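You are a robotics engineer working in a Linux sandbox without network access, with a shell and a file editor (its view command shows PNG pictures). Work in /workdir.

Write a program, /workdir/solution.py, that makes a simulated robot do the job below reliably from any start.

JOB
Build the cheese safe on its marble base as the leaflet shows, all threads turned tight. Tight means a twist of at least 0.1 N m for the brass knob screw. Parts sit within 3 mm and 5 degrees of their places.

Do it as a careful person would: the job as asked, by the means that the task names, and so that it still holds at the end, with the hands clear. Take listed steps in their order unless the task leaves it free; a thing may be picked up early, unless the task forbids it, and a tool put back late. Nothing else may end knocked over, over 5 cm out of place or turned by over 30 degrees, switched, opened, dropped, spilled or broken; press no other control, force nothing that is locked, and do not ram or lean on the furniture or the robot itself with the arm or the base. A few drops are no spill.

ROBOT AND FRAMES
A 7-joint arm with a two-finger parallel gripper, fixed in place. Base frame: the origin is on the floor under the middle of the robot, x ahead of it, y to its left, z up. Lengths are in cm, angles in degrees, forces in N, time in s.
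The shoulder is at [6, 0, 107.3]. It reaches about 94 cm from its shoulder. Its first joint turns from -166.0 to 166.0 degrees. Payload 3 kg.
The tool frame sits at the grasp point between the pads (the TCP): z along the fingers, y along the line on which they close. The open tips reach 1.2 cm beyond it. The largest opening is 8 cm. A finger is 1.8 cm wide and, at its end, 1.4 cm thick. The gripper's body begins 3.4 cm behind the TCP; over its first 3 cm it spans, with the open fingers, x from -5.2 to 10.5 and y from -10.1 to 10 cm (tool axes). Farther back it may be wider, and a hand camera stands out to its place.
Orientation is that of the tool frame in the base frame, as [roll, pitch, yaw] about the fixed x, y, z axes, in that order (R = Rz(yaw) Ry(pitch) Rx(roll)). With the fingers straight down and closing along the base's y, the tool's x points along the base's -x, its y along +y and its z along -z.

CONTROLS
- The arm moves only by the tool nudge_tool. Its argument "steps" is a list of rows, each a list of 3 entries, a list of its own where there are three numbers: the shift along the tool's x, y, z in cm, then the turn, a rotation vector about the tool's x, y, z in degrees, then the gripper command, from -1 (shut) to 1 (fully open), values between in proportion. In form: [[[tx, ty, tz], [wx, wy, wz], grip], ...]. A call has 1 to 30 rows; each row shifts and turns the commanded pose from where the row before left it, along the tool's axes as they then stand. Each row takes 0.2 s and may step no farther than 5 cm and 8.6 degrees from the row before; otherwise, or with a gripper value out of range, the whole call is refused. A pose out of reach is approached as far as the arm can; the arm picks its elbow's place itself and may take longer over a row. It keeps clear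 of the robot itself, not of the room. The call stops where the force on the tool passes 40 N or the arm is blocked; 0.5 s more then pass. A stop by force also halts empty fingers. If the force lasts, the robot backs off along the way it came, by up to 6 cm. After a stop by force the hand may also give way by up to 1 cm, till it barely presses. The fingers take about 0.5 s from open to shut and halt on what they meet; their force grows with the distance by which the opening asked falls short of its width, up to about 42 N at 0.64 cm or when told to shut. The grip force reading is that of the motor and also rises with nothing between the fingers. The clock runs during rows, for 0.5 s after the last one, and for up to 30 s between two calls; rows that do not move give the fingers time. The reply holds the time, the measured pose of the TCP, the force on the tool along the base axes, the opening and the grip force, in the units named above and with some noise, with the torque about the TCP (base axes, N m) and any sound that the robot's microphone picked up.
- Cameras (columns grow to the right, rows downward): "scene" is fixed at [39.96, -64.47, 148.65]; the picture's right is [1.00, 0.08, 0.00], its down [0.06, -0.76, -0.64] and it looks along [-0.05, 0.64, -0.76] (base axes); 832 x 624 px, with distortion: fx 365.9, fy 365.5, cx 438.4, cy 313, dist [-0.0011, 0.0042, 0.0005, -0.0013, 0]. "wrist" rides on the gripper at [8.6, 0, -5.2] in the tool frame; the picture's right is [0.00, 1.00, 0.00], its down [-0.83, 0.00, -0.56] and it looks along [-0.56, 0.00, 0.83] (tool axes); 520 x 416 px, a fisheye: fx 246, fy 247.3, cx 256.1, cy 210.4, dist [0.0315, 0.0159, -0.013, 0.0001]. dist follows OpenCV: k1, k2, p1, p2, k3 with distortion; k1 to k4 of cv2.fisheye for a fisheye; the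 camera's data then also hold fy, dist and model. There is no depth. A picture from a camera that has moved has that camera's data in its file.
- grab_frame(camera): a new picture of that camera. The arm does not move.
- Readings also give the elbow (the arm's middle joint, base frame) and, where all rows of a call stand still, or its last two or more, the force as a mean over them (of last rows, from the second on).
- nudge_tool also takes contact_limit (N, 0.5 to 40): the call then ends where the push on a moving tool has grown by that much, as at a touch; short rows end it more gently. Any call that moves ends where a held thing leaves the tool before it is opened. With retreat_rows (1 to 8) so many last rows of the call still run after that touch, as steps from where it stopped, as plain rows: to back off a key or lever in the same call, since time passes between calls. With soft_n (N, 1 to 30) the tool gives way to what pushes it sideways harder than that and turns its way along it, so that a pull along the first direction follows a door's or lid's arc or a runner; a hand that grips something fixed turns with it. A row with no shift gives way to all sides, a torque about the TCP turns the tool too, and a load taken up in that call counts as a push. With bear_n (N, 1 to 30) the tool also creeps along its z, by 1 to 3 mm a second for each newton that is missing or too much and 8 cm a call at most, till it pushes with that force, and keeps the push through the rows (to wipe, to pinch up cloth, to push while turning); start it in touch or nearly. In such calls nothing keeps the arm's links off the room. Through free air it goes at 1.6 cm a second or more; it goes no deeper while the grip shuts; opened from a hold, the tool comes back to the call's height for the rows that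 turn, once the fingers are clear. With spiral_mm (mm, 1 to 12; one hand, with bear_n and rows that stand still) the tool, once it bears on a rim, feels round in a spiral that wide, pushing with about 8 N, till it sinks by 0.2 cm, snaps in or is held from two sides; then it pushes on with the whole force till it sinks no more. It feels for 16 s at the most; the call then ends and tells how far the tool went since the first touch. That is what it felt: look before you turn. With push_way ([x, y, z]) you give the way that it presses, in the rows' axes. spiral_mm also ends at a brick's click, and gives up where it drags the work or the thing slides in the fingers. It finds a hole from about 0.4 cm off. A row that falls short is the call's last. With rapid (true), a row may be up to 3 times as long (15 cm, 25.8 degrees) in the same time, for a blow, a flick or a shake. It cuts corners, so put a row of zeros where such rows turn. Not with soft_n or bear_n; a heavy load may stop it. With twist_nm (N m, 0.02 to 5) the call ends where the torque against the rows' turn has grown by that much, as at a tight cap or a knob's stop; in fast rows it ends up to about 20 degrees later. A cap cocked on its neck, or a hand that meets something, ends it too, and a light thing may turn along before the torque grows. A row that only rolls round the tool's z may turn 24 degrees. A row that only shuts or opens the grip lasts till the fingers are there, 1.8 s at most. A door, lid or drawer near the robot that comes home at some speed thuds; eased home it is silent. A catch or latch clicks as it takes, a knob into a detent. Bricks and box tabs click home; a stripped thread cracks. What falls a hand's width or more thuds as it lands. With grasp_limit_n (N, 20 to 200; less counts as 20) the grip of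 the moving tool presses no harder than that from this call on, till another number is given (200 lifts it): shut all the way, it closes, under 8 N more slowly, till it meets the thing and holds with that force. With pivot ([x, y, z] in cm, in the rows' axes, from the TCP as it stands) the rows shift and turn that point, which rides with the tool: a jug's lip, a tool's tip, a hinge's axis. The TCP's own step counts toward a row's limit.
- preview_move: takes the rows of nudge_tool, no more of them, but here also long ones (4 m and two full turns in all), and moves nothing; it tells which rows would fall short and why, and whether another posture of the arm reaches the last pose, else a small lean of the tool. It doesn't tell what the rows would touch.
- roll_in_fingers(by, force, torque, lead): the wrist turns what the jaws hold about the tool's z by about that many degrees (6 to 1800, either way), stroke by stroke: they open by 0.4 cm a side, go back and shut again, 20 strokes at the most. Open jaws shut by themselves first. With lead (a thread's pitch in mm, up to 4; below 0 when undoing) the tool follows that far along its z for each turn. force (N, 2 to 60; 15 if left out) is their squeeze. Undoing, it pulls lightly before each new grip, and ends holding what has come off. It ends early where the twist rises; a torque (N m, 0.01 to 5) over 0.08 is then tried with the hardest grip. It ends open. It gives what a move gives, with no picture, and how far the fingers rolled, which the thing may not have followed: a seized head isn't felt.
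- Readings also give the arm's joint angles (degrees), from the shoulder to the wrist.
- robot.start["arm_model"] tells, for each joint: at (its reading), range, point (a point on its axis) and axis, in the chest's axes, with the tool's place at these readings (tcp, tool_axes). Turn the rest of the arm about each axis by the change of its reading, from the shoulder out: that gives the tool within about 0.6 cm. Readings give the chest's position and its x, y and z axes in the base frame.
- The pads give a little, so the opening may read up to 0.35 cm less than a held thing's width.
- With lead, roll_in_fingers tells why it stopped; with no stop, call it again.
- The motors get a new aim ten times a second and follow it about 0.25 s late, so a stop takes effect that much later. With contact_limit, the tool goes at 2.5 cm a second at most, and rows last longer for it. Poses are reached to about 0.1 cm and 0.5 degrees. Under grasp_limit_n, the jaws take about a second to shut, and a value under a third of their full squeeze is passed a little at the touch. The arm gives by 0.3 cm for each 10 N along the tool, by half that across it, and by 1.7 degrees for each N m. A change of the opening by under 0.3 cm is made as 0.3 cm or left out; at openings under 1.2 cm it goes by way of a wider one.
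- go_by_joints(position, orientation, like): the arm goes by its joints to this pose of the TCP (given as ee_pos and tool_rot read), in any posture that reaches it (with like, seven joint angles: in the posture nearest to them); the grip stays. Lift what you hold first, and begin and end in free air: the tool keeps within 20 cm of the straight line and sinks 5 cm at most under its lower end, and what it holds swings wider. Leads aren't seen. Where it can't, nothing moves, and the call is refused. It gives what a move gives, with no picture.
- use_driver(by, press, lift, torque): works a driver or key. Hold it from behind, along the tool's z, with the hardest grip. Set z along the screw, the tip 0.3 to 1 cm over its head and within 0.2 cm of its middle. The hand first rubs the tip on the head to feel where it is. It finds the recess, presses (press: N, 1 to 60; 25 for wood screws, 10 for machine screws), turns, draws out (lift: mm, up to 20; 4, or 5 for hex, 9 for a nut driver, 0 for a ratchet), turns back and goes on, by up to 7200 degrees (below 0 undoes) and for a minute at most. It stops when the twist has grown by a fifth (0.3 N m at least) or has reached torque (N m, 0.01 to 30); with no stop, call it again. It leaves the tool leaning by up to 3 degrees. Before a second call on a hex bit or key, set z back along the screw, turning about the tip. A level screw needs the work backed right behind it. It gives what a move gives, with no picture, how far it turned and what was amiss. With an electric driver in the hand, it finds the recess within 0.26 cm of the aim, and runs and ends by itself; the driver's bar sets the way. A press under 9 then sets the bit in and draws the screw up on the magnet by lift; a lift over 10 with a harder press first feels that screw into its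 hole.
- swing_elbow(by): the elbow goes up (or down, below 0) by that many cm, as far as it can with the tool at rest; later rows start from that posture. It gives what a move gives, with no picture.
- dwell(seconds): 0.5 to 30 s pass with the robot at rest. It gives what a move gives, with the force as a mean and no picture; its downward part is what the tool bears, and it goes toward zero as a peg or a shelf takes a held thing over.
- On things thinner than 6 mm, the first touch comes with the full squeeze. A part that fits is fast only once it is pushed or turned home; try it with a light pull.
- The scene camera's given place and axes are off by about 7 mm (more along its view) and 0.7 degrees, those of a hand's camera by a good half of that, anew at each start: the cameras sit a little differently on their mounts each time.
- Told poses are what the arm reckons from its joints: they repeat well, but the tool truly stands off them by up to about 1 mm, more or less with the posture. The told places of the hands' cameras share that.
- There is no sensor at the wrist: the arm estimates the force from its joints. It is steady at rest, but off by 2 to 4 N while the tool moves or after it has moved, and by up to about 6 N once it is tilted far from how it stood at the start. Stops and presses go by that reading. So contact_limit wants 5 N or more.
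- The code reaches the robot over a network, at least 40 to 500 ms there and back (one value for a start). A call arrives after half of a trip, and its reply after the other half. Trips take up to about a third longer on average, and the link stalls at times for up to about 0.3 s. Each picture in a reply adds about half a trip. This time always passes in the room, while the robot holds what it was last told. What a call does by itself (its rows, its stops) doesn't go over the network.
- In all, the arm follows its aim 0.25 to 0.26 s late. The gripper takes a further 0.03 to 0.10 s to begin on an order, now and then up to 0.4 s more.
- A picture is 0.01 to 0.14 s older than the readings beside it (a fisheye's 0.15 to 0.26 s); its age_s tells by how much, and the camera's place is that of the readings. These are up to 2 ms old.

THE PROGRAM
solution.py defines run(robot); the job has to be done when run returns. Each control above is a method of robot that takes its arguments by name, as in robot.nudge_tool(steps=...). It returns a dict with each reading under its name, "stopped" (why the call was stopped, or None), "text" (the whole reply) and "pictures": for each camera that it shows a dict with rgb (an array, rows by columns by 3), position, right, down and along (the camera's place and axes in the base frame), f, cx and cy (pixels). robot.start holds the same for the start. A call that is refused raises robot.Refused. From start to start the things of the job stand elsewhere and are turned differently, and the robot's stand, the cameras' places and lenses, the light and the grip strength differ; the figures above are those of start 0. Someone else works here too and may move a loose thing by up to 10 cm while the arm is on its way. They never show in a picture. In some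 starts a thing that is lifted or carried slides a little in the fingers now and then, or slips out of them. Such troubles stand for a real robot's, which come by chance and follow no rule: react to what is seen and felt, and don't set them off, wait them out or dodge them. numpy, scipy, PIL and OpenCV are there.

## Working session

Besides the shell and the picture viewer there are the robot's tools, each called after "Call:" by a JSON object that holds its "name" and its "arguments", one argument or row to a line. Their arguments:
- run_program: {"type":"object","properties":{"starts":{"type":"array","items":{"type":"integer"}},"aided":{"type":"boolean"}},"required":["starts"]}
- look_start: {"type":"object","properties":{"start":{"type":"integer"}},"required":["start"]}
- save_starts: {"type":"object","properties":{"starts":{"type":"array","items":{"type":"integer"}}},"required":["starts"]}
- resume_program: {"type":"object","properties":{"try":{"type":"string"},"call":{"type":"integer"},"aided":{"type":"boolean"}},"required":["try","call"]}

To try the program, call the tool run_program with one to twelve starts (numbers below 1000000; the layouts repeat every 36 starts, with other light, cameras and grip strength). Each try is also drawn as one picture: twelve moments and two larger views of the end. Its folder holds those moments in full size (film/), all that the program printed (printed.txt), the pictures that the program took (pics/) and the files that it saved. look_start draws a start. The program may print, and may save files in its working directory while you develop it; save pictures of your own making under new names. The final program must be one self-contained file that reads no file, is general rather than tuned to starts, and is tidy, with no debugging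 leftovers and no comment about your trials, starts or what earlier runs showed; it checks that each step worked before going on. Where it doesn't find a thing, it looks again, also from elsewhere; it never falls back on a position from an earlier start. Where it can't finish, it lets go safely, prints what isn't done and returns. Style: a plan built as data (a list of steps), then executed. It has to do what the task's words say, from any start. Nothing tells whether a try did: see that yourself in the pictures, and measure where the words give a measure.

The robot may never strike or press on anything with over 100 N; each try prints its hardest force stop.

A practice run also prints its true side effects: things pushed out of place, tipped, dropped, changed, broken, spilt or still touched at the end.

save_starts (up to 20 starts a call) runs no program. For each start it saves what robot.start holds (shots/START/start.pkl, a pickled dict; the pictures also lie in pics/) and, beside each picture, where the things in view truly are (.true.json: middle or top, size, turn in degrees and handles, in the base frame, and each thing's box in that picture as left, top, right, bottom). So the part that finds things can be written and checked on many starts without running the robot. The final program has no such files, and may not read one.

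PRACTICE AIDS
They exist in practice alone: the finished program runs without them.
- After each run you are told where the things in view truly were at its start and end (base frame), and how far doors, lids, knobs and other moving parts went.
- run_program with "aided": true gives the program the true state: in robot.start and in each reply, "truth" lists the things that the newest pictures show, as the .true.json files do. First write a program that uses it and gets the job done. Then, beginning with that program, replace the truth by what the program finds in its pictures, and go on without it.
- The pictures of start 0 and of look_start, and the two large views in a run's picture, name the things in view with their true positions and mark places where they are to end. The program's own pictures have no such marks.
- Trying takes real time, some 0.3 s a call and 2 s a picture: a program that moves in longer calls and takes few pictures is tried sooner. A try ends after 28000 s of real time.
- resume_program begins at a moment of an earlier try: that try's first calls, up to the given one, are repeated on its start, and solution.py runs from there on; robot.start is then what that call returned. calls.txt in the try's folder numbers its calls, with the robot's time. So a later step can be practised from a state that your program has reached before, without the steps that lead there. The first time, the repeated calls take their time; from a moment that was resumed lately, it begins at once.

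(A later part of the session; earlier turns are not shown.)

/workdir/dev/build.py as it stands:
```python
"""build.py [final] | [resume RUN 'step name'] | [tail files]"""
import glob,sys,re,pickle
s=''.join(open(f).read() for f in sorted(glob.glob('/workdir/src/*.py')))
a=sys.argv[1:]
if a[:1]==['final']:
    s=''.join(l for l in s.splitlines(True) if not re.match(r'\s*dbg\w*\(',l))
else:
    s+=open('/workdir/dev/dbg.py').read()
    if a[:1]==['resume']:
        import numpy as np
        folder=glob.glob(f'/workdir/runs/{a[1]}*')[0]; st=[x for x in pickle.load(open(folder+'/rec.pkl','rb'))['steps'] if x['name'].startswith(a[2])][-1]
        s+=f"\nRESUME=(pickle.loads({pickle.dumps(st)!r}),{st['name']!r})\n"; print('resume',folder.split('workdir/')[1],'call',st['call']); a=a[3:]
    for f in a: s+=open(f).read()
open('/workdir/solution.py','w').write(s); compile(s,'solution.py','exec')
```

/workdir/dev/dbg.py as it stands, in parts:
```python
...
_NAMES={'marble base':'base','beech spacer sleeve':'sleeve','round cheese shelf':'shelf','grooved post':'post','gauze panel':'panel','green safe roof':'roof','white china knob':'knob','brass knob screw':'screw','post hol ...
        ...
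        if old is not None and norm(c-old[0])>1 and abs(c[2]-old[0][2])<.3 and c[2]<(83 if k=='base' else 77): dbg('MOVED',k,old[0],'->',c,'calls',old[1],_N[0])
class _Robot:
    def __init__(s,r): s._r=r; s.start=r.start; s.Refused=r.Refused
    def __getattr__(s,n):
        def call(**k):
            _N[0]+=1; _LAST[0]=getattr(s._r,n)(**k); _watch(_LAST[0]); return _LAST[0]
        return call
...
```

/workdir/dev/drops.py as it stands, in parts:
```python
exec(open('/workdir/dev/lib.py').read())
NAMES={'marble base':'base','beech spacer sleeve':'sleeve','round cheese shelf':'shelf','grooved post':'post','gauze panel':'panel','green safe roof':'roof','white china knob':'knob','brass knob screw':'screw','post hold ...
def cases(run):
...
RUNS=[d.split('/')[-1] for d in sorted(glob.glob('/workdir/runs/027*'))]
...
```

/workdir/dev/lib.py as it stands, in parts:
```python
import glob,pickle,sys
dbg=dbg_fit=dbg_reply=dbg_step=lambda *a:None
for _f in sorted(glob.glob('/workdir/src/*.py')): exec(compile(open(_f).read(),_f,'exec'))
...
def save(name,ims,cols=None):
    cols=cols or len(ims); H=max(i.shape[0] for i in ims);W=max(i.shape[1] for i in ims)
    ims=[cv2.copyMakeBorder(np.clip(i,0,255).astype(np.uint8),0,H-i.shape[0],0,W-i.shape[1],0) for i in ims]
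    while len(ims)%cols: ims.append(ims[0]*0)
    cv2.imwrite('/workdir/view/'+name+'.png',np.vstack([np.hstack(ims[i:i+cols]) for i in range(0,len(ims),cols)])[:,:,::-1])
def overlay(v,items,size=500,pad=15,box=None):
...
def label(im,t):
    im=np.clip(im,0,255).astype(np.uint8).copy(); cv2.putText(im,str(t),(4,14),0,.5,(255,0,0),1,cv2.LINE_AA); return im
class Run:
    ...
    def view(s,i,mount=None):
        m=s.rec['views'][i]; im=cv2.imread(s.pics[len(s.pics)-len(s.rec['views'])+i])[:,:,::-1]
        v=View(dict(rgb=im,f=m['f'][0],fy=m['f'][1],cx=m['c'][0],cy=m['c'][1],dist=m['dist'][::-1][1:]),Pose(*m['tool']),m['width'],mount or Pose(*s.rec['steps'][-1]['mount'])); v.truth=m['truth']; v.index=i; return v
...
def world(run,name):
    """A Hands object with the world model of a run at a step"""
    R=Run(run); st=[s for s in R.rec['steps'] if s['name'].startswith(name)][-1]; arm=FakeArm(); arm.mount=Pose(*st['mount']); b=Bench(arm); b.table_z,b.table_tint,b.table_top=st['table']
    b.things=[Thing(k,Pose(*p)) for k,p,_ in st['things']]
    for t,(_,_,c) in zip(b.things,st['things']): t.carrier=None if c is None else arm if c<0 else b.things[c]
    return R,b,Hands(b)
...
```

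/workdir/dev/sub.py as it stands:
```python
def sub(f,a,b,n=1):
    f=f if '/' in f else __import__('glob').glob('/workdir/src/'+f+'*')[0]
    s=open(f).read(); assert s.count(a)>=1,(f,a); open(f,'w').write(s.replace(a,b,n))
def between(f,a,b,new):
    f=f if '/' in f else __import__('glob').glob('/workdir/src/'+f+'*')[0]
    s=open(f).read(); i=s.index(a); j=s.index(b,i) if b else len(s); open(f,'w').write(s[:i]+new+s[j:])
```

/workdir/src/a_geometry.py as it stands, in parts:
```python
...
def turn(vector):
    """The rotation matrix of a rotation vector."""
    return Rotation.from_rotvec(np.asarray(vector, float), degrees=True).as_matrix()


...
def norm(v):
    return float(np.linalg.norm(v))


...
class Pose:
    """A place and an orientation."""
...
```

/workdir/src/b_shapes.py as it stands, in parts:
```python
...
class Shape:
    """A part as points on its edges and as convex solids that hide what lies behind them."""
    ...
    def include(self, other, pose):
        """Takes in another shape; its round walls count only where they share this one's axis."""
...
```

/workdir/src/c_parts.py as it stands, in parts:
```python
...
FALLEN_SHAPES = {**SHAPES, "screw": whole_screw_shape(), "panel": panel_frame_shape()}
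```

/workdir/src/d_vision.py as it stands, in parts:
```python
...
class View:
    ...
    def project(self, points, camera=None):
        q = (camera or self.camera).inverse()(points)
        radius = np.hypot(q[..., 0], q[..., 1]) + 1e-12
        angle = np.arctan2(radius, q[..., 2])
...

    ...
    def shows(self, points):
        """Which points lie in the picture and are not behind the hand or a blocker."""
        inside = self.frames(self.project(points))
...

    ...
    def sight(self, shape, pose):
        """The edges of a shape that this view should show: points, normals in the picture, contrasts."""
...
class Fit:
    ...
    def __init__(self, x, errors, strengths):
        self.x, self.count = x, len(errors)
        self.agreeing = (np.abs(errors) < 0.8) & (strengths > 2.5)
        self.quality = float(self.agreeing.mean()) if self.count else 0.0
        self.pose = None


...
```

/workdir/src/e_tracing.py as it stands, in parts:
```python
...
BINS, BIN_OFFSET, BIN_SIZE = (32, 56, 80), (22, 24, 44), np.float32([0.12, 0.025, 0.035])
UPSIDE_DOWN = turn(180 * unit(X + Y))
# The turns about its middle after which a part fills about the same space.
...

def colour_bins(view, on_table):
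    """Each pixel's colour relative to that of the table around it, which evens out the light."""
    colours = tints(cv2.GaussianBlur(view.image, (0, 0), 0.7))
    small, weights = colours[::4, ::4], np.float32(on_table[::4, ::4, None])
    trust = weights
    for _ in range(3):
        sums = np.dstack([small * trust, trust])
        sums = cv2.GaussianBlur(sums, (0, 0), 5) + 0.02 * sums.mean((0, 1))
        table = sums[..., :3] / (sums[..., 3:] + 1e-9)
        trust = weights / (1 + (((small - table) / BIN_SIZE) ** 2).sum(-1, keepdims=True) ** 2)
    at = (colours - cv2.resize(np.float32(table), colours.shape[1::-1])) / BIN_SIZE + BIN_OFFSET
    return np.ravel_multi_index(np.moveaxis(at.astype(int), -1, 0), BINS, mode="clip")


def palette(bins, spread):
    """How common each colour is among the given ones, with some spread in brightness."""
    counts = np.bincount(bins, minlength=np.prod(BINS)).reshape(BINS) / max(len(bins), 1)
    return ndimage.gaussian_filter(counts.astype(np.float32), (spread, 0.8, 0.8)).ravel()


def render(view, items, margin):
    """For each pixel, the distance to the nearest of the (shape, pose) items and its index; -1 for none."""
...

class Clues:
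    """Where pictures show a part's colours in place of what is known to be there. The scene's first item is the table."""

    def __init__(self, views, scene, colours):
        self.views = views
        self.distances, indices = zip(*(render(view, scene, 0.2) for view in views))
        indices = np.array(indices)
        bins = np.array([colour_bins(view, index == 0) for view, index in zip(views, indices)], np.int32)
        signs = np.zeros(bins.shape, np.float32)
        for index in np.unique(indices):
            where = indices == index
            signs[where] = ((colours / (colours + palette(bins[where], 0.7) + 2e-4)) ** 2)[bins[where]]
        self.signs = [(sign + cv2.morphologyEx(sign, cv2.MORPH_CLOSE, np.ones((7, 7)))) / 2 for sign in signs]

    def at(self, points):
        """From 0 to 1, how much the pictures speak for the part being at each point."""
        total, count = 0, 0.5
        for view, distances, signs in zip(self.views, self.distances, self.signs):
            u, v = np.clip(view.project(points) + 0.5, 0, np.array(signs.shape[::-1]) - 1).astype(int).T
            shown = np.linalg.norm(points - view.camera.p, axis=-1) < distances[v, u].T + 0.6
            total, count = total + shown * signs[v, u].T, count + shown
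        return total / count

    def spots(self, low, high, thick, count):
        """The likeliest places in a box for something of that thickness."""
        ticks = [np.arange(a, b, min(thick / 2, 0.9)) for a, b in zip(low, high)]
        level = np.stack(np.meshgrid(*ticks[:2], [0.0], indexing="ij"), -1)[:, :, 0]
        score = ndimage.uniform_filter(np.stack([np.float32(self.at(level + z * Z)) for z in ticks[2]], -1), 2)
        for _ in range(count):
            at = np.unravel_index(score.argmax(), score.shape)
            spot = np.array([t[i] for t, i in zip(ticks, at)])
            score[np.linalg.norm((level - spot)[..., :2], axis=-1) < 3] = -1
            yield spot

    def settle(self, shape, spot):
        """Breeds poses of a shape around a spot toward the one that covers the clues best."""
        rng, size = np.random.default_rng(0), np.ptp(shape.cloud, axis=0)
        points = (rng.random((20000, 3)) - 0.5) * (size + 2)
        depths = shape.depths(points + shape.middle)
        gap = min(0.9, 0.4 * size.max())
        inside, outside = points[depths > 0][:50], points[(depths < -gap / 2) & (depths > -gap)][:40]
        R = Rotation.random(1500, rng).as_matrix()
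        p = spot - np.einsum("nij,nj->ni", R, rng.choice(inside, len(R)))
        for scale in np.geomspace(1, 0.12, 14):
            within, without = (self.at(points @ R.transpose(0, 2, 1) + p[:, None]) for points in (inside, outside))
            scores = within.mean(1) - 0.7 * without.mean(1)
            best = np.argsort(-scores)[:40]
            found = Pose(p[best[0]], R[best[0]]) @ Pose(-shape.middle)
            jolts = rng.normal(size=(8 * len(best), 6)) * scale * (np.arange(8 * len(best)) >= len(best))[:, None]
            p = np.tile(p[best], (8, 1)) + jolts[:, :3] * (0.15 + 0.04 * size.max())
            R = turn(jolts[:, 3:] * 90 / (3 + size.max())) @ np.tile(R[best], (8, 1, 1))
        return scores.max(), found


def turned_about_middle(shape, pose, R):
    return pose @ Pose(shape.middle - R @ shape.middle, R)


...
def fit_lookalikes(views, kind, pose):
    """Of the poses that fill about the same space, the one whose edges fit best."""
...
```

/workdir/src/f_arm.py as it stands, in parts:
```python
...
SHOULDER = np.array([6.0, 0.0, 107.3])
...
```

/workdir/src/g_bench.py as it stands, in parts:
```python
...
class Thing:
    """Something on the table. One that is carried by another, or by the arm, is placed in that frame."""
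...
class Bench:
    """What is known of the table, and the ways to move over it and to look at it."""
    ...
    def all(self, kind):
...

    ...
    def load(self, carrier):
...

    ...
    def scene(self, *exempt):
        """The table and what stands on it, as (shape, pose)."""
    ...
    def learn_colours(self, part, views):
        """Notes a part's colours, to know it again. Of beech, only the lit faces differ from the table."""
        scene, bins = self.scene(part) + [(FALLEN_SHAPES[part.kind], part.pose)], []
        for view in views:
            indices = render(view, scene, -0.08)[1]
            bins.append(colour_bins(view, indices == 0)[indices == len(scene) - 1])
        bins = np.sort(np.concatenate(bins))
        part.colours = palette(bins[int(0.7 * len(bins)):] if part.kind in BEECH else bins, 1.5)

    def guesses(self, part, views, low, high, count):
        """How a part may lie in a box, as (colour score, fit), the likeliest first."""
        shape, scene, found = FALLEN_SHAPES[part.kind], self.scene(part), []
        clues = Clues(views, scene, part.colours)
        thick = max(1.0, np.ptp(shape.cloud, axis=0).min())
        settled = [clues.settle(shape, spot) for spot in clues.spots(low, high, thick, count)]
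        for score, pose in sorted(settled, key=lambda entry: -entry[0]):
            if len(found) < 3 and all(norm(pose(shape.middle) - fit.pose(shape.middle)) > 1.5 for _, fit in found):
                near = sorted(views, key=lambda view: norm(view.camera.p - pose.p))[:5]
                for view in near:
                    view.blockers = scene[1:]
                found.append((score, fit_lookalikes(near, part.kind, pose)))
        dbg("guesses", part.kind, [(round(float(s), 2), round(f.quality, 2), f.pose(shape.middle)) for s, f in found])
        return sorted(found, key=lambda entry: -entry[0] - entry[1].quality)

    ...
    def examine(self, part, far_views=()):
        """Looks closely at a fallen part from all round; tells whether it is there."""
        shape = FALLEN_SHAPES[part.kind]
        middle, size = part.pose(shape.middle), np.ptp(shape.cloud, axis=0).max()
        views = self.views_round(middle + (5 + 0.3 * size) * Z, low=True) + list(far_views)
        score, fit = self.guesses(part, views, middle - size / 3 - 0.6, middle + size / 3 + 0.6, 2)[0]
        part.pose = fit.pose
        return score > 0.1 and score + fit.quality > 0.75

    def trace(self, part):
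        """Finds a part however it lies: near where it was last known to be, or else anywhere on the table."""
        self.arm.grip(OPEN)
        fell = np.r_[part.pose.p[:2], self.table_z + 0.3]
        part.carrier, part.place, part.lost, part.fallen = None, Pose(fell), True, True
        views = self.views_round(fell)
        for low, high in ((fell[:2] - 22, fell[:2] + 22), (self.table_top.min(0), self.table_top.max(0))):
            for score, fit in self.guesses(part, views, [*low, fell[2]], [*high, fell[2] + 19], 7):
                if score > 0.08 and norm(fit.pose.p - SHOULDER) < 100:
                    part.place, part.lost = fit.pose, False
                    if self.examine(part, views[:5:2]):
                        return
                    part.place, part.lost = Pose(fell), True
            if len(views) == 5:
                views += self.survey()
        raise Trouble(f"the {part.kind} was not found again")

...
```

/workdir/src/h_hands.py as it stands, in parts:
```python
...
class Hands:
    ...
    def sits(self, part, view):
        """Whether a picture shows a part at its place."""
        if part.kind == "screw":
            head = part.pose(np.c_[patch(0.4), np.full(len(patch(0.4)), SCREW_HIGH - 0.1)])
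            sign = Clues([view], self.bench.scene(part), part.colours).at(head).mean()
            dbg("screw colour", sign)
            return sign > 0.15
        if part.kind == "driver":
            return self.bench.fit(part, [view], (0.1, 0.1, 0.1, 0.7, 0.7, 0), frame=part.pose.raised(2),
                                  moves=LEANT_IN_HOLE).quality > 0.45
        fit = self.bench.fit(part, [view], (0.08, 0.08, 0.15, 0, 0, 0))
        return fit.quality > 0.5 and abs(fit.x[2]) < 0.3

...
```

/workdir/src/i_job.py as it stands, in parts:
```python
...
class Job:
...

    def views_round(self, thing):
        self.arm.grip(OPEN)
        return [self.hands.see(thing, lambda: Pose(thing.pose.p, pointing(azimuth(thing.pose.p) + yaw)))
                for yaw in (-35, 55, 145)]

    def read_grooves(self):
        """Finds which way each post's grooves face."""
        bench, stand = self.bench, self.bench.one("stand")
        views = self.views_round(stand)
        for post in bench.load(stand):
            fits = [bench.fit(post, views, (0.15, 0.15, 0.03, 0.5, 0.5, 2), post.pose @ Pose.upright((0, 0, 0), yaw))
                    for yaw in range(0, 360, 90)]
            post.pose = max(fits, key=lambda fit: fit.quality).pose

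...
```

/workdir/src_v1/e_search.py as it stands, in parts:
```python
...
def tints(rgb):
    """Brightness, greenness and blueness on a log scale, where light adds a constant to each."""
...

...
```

```bash
cd /workdir; cat > dev/drops2.py <<'E'
exec(open('/workdir/dev/drops.py').read())
def each(kinds):
  for r in RUNS:
    R,C=cases(r); known={}
    for k,c in C.items():
        st=c['step']; b=Bench('arm'); b.table_z,b.table_tint,b.table_top=st['table']; tz=b.table_z
        T=[Thing(kk,Pose(*p)) for kk,p,_ in st['things']]
        for t,(_,_,cc) in zip(T,st['things']): t.carrier=None if cc is None or cc<0 else T[cc]
        b.things=T
        for t in T:
            if t.carrier is None and t.kind in known: t.lost=known[t.kind] is None; t.place=known[t.kind] or t.place
        known[k]=None
        if not c['truth'] or c['truth']['centre'][2]<70: continue
        cache=f'/tmp/found_{r}_{k}.pkl'
        if glob.glob(cache): known[k]=Pose(*pickle.load(open(cache,'rb')))
        if k not in kinds: continue
        part=[t for t in T if t.kind==k and t.carrier is None][0]
        V=[R.view(j) for j in c['idx']]; i,p,Rm=c['portrait']
        part.place=Pose(p,Rm); P=[R.view(i-1),R.view(i)]; b.learn_colours(part,P); part.place=c['fell']; part.lost=True
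        yield r,k,c,b,part,V,P,cache
E
python3 - <<'E'
exec(open('/workdir/dev/drops2.py').read())
ims=[];ims2=[]
for r,k,c,b,part,V,P,_ in each(['driver','shelf']):
    cl=Clues(V,b.scene(part),part.colours); p=np.array(c['truth']['centre'])
    j=max(range(5),key=lambda j:V[j].shows(p[None])[0]*100-norm(V[j].project(p)-(256,210))); v=V[j]; uv=v.project(p); w=(24 if k=='driver' else 16)*246/norm(v.camera.p-p); box=(uv[0]-w/2,uv[1]-w/2,w)
    a=overlay(v,[],200,box=box); v2=copy(v); v2.image=np.dstack([cl.signs[j]*255]*3)
    (ims if k=='driver' else ims2).append(np.vstack([label(a,r[9:]+' t%d'%c['truth']['tilt']),overlay(v2,[],200,box=box)]))
save('a',ims+ims2,7)
E
```

```text
(no output)
```

View /workdir/view/a.png

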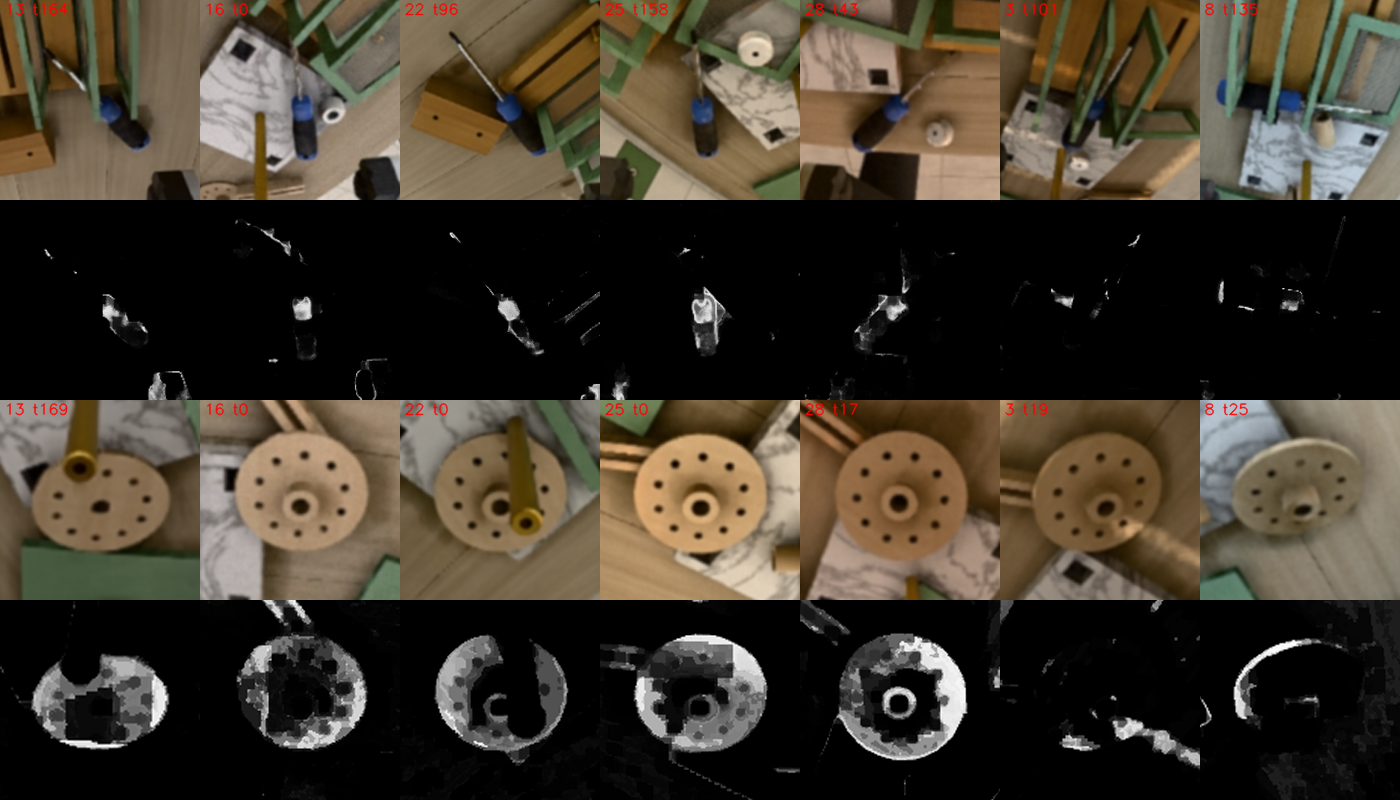

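```bash
cd /workdir; python3 - <<'E'
exec(open('/workdir/dev/sub.py').read())
between('e_t','def colour_bins','def palette','''def colour_bins(view, on_table, scale):
    """Each pixel's colour relative to that of the table within some pixels of it, which evens out the light."""
    colours = tints(cv2.GaussianBlur(view.image, (0, 0), 0.7))
    small, weights = colours[::4, ::4], np.float32(on_table[::4, ::4, None])
    trust = weights
    for _ in range(3):
        sums = np.dstack([small * trust, trust])
        sums = cv2.GaussianBlur(sums, (0, 0), scale / 4) + 0.02 * sums.mean((0, 1))
        table = sums[..., :3] / (sums[..., 3:] + 1e-9)
        trust = weights / (1 + (((small - table) / BIN_SIZE) ** 2).sum(-1, keepdims=True) ** 2)
    colours -= cv2.resize(np.float32(table), colours.shape[1::-1])
    colours[(colours[..., 0] < -1) & (colours[..., 2] < 0.5)] = (-1.5, 0, 0)     # black has no hue
    return np.ravel_multi_index(np.moveaxis((colours / BIN_SIZE + BIN_OFFSET).astype(int), -1, 0), BINS, mode="clip")


def blur_for(kind):
    return 70 if kind in ("shelf", "roof") else 20


''')
between('e_t','class Clues','def turned_about','''class Clues:
    """Where pictures show a part's colours in place of what is known to be there. The scene's first item is the table."""

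    def __init__(self, views, scene, part):
        self.views, self.shape, self.world = views, FALLEN_SHAPES[part.kind], Shape()
        for item in scene:
            self.world.include(*item)
        self.distances, indices = map(np.array, zip(*(render(view, scene, 0.2) for view in views)))
        self.distances[indices < 0] = 0
        bins = np.array([colour_bins(view, index == 0, blur_for(part.kind)) for view, index in zip(views, indices)])
        signs = np.zeros(bins.shape, np.float32)
        for index in np.unique(indices):
            where = indices == index
            signs[where] = ((part.colours / (part.colours + palette(bins[where], 0.7) + 2e-4)) ** 2)[bins[where]]
        self.signs = [(sign + cv2.morphologyEx(sign, cv2.MORPH_CLOSE, np.ones((7, 7)))) / 2 for sign in signs]

    def at(self, points):
        """From 0 to 1, how much the pictures speak for the part being at each point."""
        total, count = 0, min(1.0, 0.2 * len(self.views))
        for view, distances, signs in zip(self.views, self.distances, self.signs):
            u, v = np.clip(view.project(points) + 0.5, 0, np.array(signs.shape[::-1]) - 1).astype(int).T
            shown = np.linalg.norm(points - view.camera.p, axis=-1) < distances[v, u].T + 0.6
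            total, count = total + shown * signs[v, u].T, count + shown
        return total / count

    def spots(self, low, high, count):
        """The likeliest places for the part in a box, among those that are near to something it could rest on."""
        size = np.ptp(self.shape.cloud, axis=0)
        ticks = [np.arange(a, b, np.clip(size.min() / 2, 0.5, 0.9)) for a, b in zip(low, high)]
        level = np.stack(np.meshgrid(*ticks[:2], [0.0], indexing="ij"), -1)[:, :, 0]
        score = ndimage.uniform_filter(np.stack([np.float32(self.at(level + z * Z)) for z in ticks[2]], -1), 2)
        best = np.argsort(-score, axis=None)[:20000]
        spots = np.transpose([t[i] for t, i in zip(ticks, np.unravel_index(best, score.shape))])
        spots = spots[self.world.depths(spots) > -0.5 * size.max() - 0.3]
        for _ in range(count):
            if len(spots):
                yield spots[0]
                spots = spots[np.linalg.norm((spots - spots[0])[:, :2], axis=1) > 3]

    def settle(self, spot):
        """Breeds poses of the part around a spot toward the one that covers the clues best."""
        shape, rng = self.shape, np.random.default_rng(0)
        size = np.ptp(shape.cloud, axis=0)
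        points = (rng.random((20000, 3)) - 0.5) * (size + 2) + shape.middle
        depths, gap = shape.depths(points), min(0.9, 0.4 * size.max())
        inside, outside = points[depths > 0][:50], points[(depths < -gap / 2) & (depths > -gap)][:40]
        centre = inside.mean(0)
        R = turn(rng.normal(size=(1500, 3)) * (12, 12, 0)) @ turn(rng.uniform(0, 360, (1500, 1)) * Z)
        R[:300] = R[:300] @ Rotation.random(300, rng).as_matrix()
        R[300:] = R[300:] @ turn(np.array(LANDINGS)[rng.integers(len(LANDINGS), size=1200)])
        p = spot - np.einsum("nij,nj->ni", R, rng.choice(inside, len(R)) - centre)
        for scale in np.geomspace(1, 0.12, 14):
            within, without = (self.at((points - centre) @ R.transpose(0, 2, 1) + p[:, None])
                               for points in (inside, outside))
            scores = within.mean(1) - 0.7 * without.mean(1)
            best = np.argsort(-scores)[:40]
            found = Pose(p[best[0]], R[best[0]]) @ Pose(-centre)
            jolts = rng.normal(size=(8 * len(best), 6)) * scale * (np.arange(8 * len(best)) >= len(best))[:, None]
            p = np.tile(p[best], (8, 1)) + jolts[:, :3] * (0.15 + 0.04 * size.max())
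            R = turn(jolts[:, 3:] * 90 / (3 + size.max())) @ np.tile(R[best], (8, 1, 1))
        return scores.max(), found

    def misfit(self, pose):
        """How far the part would hover over what is known, or sink into it."""
        return abs(self.world.depths(pose(self.shape.cloud)).max())


''')
sub('e_t','UPSIDE_DOWN = ','LANDINGS = [(0, 0, 0), (180, 0, 0), (90, 0, 0), (0, 90, 0)]\nUPSIDE_DOWN = ')
sub('g_','colour_bins(view, indices == 0)[','colour_bins(view, indices == 0, blur_for(part.kind))[')
between('g_','''        """How a part may lie in a box''','    def views_round','''        """How a part may lie in a box, as (likelihood, pose), the likeliest first."""
        shape, scene, found = FALLEN_SHAPES[part.kind], self.scene(part), []
        clues = Clues(views, scene, part)
        for score, pose in sorted(map(clues.settle, clues.spots(low, high, count)), key=lambda entry: -entry[0]):
            if len(found) < 3 and all(norm(pose(shape.middle) - other(shape.middle)) > 1.5 for _, other in found):
                near = sorted(views, key=lambda view: norm(view.camera.p - pose.p))[:5]
                for view in near:
                    view.blockers = scene[1:]
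                fit = fit_lookalikes(near, part.kind, pose)
                found.append((min(score, 0.25) * 2 + fit.quality - 0.3 * clues.misfit(fit.pose), fit.pose))
                dbg("guess", part.kind, (found[-1][0], score, fit.quality, clues.misfit(fit.pose)), fit.count, fit.pose(shape.middle), fit.pose.lean)
        return sorted(found, key=lambda entry: -entry[0])

''')
between('g_','        score, fit = self.guesses(part, views, middle','    def trace','''        found = self.guesses(part, views, middle - size / 3 - 0.6, middle + size / 3 + 0.6, 2)
        likelihood, part.pose = (found + [(0, part.pose)])[0]
        return likelihood > 0.8

''')
sub('g_','''            for score, fit in self.guesses(part, views, [*low, fell[2]], [*high, fell[2] + 19], 7):
                if score > 0.08 and norm(fit.pose.p - SHOULDER) < 100:
                    part.place, part.lost = fit.pose, False''','''            for likelihood, pose in self.guesses(part, views, [*low, fell[2]], [*high, fell[2] + 19], 7):
                if likelihood > 0.3 and norm(pose.p - SHOULDER) < 100:
                    part.place, part.lost = pose, False''')
sub('h_','Clues([view], self.bench.scene(part), part.colours)','Clues([view], self.bench.scene(part), part)')
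E
cat > dev/t_find.py <<'E'
exec(open('/workdir/dev/drops2.py').read())
import time
ims=[]; LOG=[]
def dbg(*a): LOG.append(a)
for r,k,c,b,part,V,P,cache in each(sys.argv[1].split(',')):
    t0=time.time(); sh=FALLEN_SHAPES[k]; f=c['fell'].p; tz=b.table_z; LOG.clear()
    G=b.guesses(part,V,(f[0]-22,f[1]-22,tz+.3),(f[0]+22,f[1]+22,tz+19),7)
    L=sorted(LOG,key=lambda a:-a[2][0]); E=[norm(g(sh.middle)-c['truth']['centre']) for _,g in G]
    if min(E)<1.2: g=G[int(np.argmin(E))][1]; pickle.dump((g.p,g.R),open(cache,'wb'))
    print(r[9:],k,' | '.join('%.2f(s%.2f q%.2f m%.1f) e%.1f'%(*l[2],e) for l,e in zip(L,E)),'tilt %.0f/%d'%(G[0][1].lean,c['truth']['tilt']),'t%.0f'%(time.time()-t0),flush=True)
    v=max(V,key=lambda v:len(v.sight(sh,G[0][1])[0]))
    ims+=[label(overlay(v,[(sh,G[0][1])],200),r[9:])]
save('found_'+sys.argv[1].split(',')[0],ims,7)
E
(OMP_NUM_THREADS=1 python3 dev/t_find.py driver,shelf,knob > /tmp/a.txt 2>&1 & OMP_NUM_THREADS=1 python3 dev/t_find.py post,sleeve,screw > /tmp/b.txt 2>&1; wait); sort -k2,2 -s /tmp/a.txt /tmp/b.txt
```

```text
13 driver 0.86(s0.39 q0.65 m1.0) e0.3 | 0.81(s0.38 q0.44 m0.4) e10.3 | 0.51(s0.34 q0.24 m0.8) e19.1 tilt 90/164 t6
16 driver 0.92(s0.40 q0.47 m0.2) e6.3 | 0.75(s0.35 q0.47 m0.7) e23.9 | 0.69(s0.38 q0.38 m0.6) e13.2 tilt 84/0 t4
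22 driver 0.79(s0.36 q0.37 m0.3) e3.1 | 0.68(s0.39 q0.40 m0.7) e12.6 | 0.65(s0.41 q0.32 m0.6) e10.4 tilt 88/96 t4
25 driver 1.12(s0.45 q0.70 m0.3) e0.2 | 1.09(s0.46 q0.68 m0.3) e0.2 | 0.76(s0.44 q0.46 m0.7) e11.5 tilt 92/158 t4
28 driver 1.26(s0.41 q0.76 m0.0) e0.4 | 0.85(s0.46 q0.37 m0.1) e10.5 | 0.46(s0.33 q0.32 m1.2) e24.5 tilt 88/43 t5
3 driver 0.55(s0.31 q0.29 m0.8) e19.9 | 0.48(s0.39 q0.20 m0.7) e10.4 tilt 89/101 t4
8 driver 0.62(s0.30 q0.40 m0.9) e25.4 | 0.57(s0.31 q0.52 m1.5) e4.0 | 0.48(s0.31 q0.43 m1.5) e11.4 tilt 85/135 t5
13 knob 1.26(s0.38 q0.77 m0.0) e0.1 | 0.58(s0.38 q0.27 m0.6) e23.2 | 0.39(s0.24 q0.27 m1.2) e19.4 tilt 1/0 t7
16 knob 0.78(s0.26 q0.40 m0.4) e20.2 | 0.65(s0.18 q0.47 m0.6) e0.1 | 0.47(s0.20 q0.39 m1.1) e14.8 tilt 90/180 t6
19 knob 1.25(s0.45 q0.77 m0.1) e0.0 | 0.63(s0.31 q0.34 m0.7) e25.7 | 0.55(s0.28 q0.38 m1.1) e27.0 tilt 14/13 t4
25 knob 1.31(s0.45 q0.83 m0.1) e0.1 | 0.82(s0.27 q0.33 m0.0) e23.8 | 0.79(s0.26 q0.35 m0.2) e24.6 tilt 2/2 t5
3 knob 0.75(s0.31 q0.38 m0.4) e8.8 | 0.61(s0.28 q0.39 m1.0) e18.6 | 0.59(s0.33 q0.41 m1.0) e10.7 tilt 90/0 t6
13 post 0.84(s0.44 q0.57 m0.7) e0.9 | 0.82(s0.28 q0.43 m0.4) e5.6 | 0.49(s0.18 q0.29 m0.5) e17.0 tilt 91/90 t7
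16 post 0.91(s0.32 q0.52 m0.4) e0.8 | 0.48(s0.07 q0.52 m0.6) e21.0 | 0.39(s0.11 q0.50 m1.1) e14.8 tilt 104/93 t6
19 post 1.21(s0.29 q0.72 m0.0) e0.0 | 0.85(s0.23 q0.41 m0.1) e4.2 | 0.85(s0.22 q0.61 m0.7) e21.5 tilt 94/86 t6
22 post 0.97(s0.47 q0.56 m0.3) e0.5 | 0.57(s0.15 q0.35 m0.3) e18.2 | 0.37(s0.21 q0.41 m1.5) e2.6 tilt 97/90 t7
25 post 1.04(s0.44 q0.56 m0.1) e0.4 | 0.51(s0.24 q0.42 m1.3) e4.0 | 0.47(s0.14 q0.39 m0.7) e24.4 tilt 84/92 t6
28 post 1.36(s0.26 q0.86 m0.0) e0.1 | 0.81(s0.18 q0.52 m0.3) e25.4 | 0.70(s0.20 q0.44 m0.5) e26.9 tilt 90/90 t7
3 post 0.72(s0.21 q0.35 m0.2) e28.1 | 0.57(s0.21 q0.36 m0.7) e10.3 | 0.48(s0.31 q0.38 m1.3) e3.4 tilt 93/90 t7
8 post 0.72(s0.22 q0.38 m0.4) e2.8 | 0.42(s0.15 q0.44 m1.1) e5.5 | -0.53(s0.17 q0.48 m4.5) e25.3 tilt 21/26 t5
16 screw 0.94(s0.56 q0.54 m0.3) e16.6 | 0.73(s0.48 q0.47 m0.8) e19.6 | 0.29(s0.43 q0.00 m0.7) e10.0 tilt 57/77 t4
19 screw 1.02(s0.46 q0.60 m0.3) e0.3 | 0.74(s0.51 q0.40 m0.5) e20.9 | 0.60(s0.48 q0.38 m0.9) e20.2 tilt 9/0 t4
22 screw 0.94(s0.48 q0.50 m0.2) e0.8 | 0.88(s0.30 q0.54 m0.5) e18.6 | 0.87(s0.40 q0.47 m0.3) e20.6 tilt 13/72 t4
25 screw 1.20(s0.49 q0.84 m0.5) e12.5 | 0.82(s0.50 q0.46 m0.4) e18.3 | 0.65(s0.60 q0.45 m1.0) e12.8 tilt 127/180 t3
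28 screw 0.76(s0.50 q0.40 m0.5) e14.3 | 0.74(s0.54 q0.43 m0.6) e12.0 | 0.64(s0.51 q0.35 m0.7) e13.3 tilt 95/0 t4
13 shelf 1.34(s0.45 q0.84 m0.0) e0.1 | 1.25(s0.45 q0.79 m0.1) e0.3 tilt 163/169 t4
16 shelf 1.41(s0.40 q0.97 m0.2) e0.1 | 0.96(s0.45 q0.67 m0.7) e2.7 tilt 0/0 t3
22 shelf 1.47(s0.34 q0.98 m0.0) e0.0 | 0.73(s0.23 q0.35 m0.3) e4.4 | 0.44(s0.15 q0.36 m0.7) e17.7 tilt 0/0 t3
25 shelf 1.46(s0.28 q1.00 m0.1) e1.2 | 0.75(s0.31 q0.43 m0.6) e3.2 | 0.49(s0.30 q0.41 m1.4) e4.1 tilt 178/0 t3
28 shelf 1.34(s0.23 q0.95 m0.3) e0.0 | 0.82(s0.25 q0.39 m0.2) e5.1 | 0.67(s0.24 q0.35 m0.5) e4.1 tilt 17/17 t4
3 shelf 0.77(s0.29 q0.40 m0.4) e11.2 | 0.60(s0.28 q0.30 m0.7) e14.0 | 0.45(s0.28 q0.38 m1.5) e14.9 tilt 130/19 t4
8 shelf 0.79(s0.27 q0.35 m0.2) e7.6 | 0.72(s0.26 q0.36 m0.5) e7.1 | 0.49(s0.25 q0.37 m1.2) e14.5 tilt 177/25 t3
13 sleeve 1.28(s0.60 q0.79 m0.0) e0.2 | 0.81(s0.22 q0.39 m0.1) e23.9 | 0.46(s0.12 q0.38 m0.6) e14.8 tilt 90/91 t3
16 sleeve 1.33(s0.70 q0.83 m0.0) e0.1 | 0.66(s0.15 q0.41 m0.1) e24.7 | 0.39(s0.17 q0.48 m1.4) e25.0 tilt 89/90 t3
22 sleeve 0.73(s0.24 q0.40 m0.5) e0.9 | 0.56(s0.20 q0.30 m0.5) e18.0 | 0.31(s0.19 q0.27 m1.1) e28.3 tilt 8/90 t3
25 sleeve 1.31(s0.54 q0.82 m0.0) e0.1 | 0.77(s0.19 q0.43 m0.2) e31.3 | 0.50(s0.16 q0.42 m0.8) e21.8 tilt 90/90 t3
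28 sleeve 1.28(s0.60 q0.78 m0.0) e0.0 | 0.87(s0.28 q0.48 m0.4) e27.9 | 0.30(s0.14 q0.36 m1.1) e5.8 tilt 91/90 t4
8 sleeve 1.29(s0.63 q0.82 m0.1) e0.2 | 0.73(s0.25 q0.30 m0.2) e27.6 | 0.44(s0.20 q0.31 m0.9) e26.8 tilt 91/91 t3
```

```bash
cd /workdir; python3 - <<'E'
exec(open('/workdir/dev/sub.py').read())
sub('e_t','key=lambda fit: fit.quality)','key=lambda fit: fit.support)')
sub('d_','''        self.pose = None
''','''        self.support = (self.quality - 0.45) * self.count       # more agreeing points than chance gives
        self.pose = None
''')
sub('/workdir/dev/dbg.py','''class _Robot:''','''def dbg_truth(kind):
    dbg('TRUTH',kind,[(t['centre'],t['yaw'],t['tilt']) for t in _LAST[0].get('truth',[]) if _NAMES.get(t['name'])==kind and (kind not in('post','panel') or t['tilt']>3 or abs(t['centre'][2]-80.8)>.3 and kind=='post' or kind=='panel' and min(abs(t['centre'][2]-z) for z in (79.7,81.1))>.3)])
class _Robot:''')
sub('g_','''        likelihood, part.pose = ''','''        dbg_truth(part.kind)
        likelihood, part.pose = ''')
sub('g_','''        views = self.views_round(fell)
''','''        views = self.views_round(fell)
        dbg("TRACE", part.kind, fell); dbg_truth(part.kind)
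''')
sub('/workdir/dev/lib.py','dbg=dbg_fit=','dbg=dbg_truth=dbg_fit=')
E
python3 dev/build.py; (for i in $(seq 1 12); do sleep 120; top -bn1 | head -15 | tail -9 | awk '{print $9,$6,$12}' | tr '\n' '|'; echo; done > /tmp/top.txt &)
```

```text
(no output)
```

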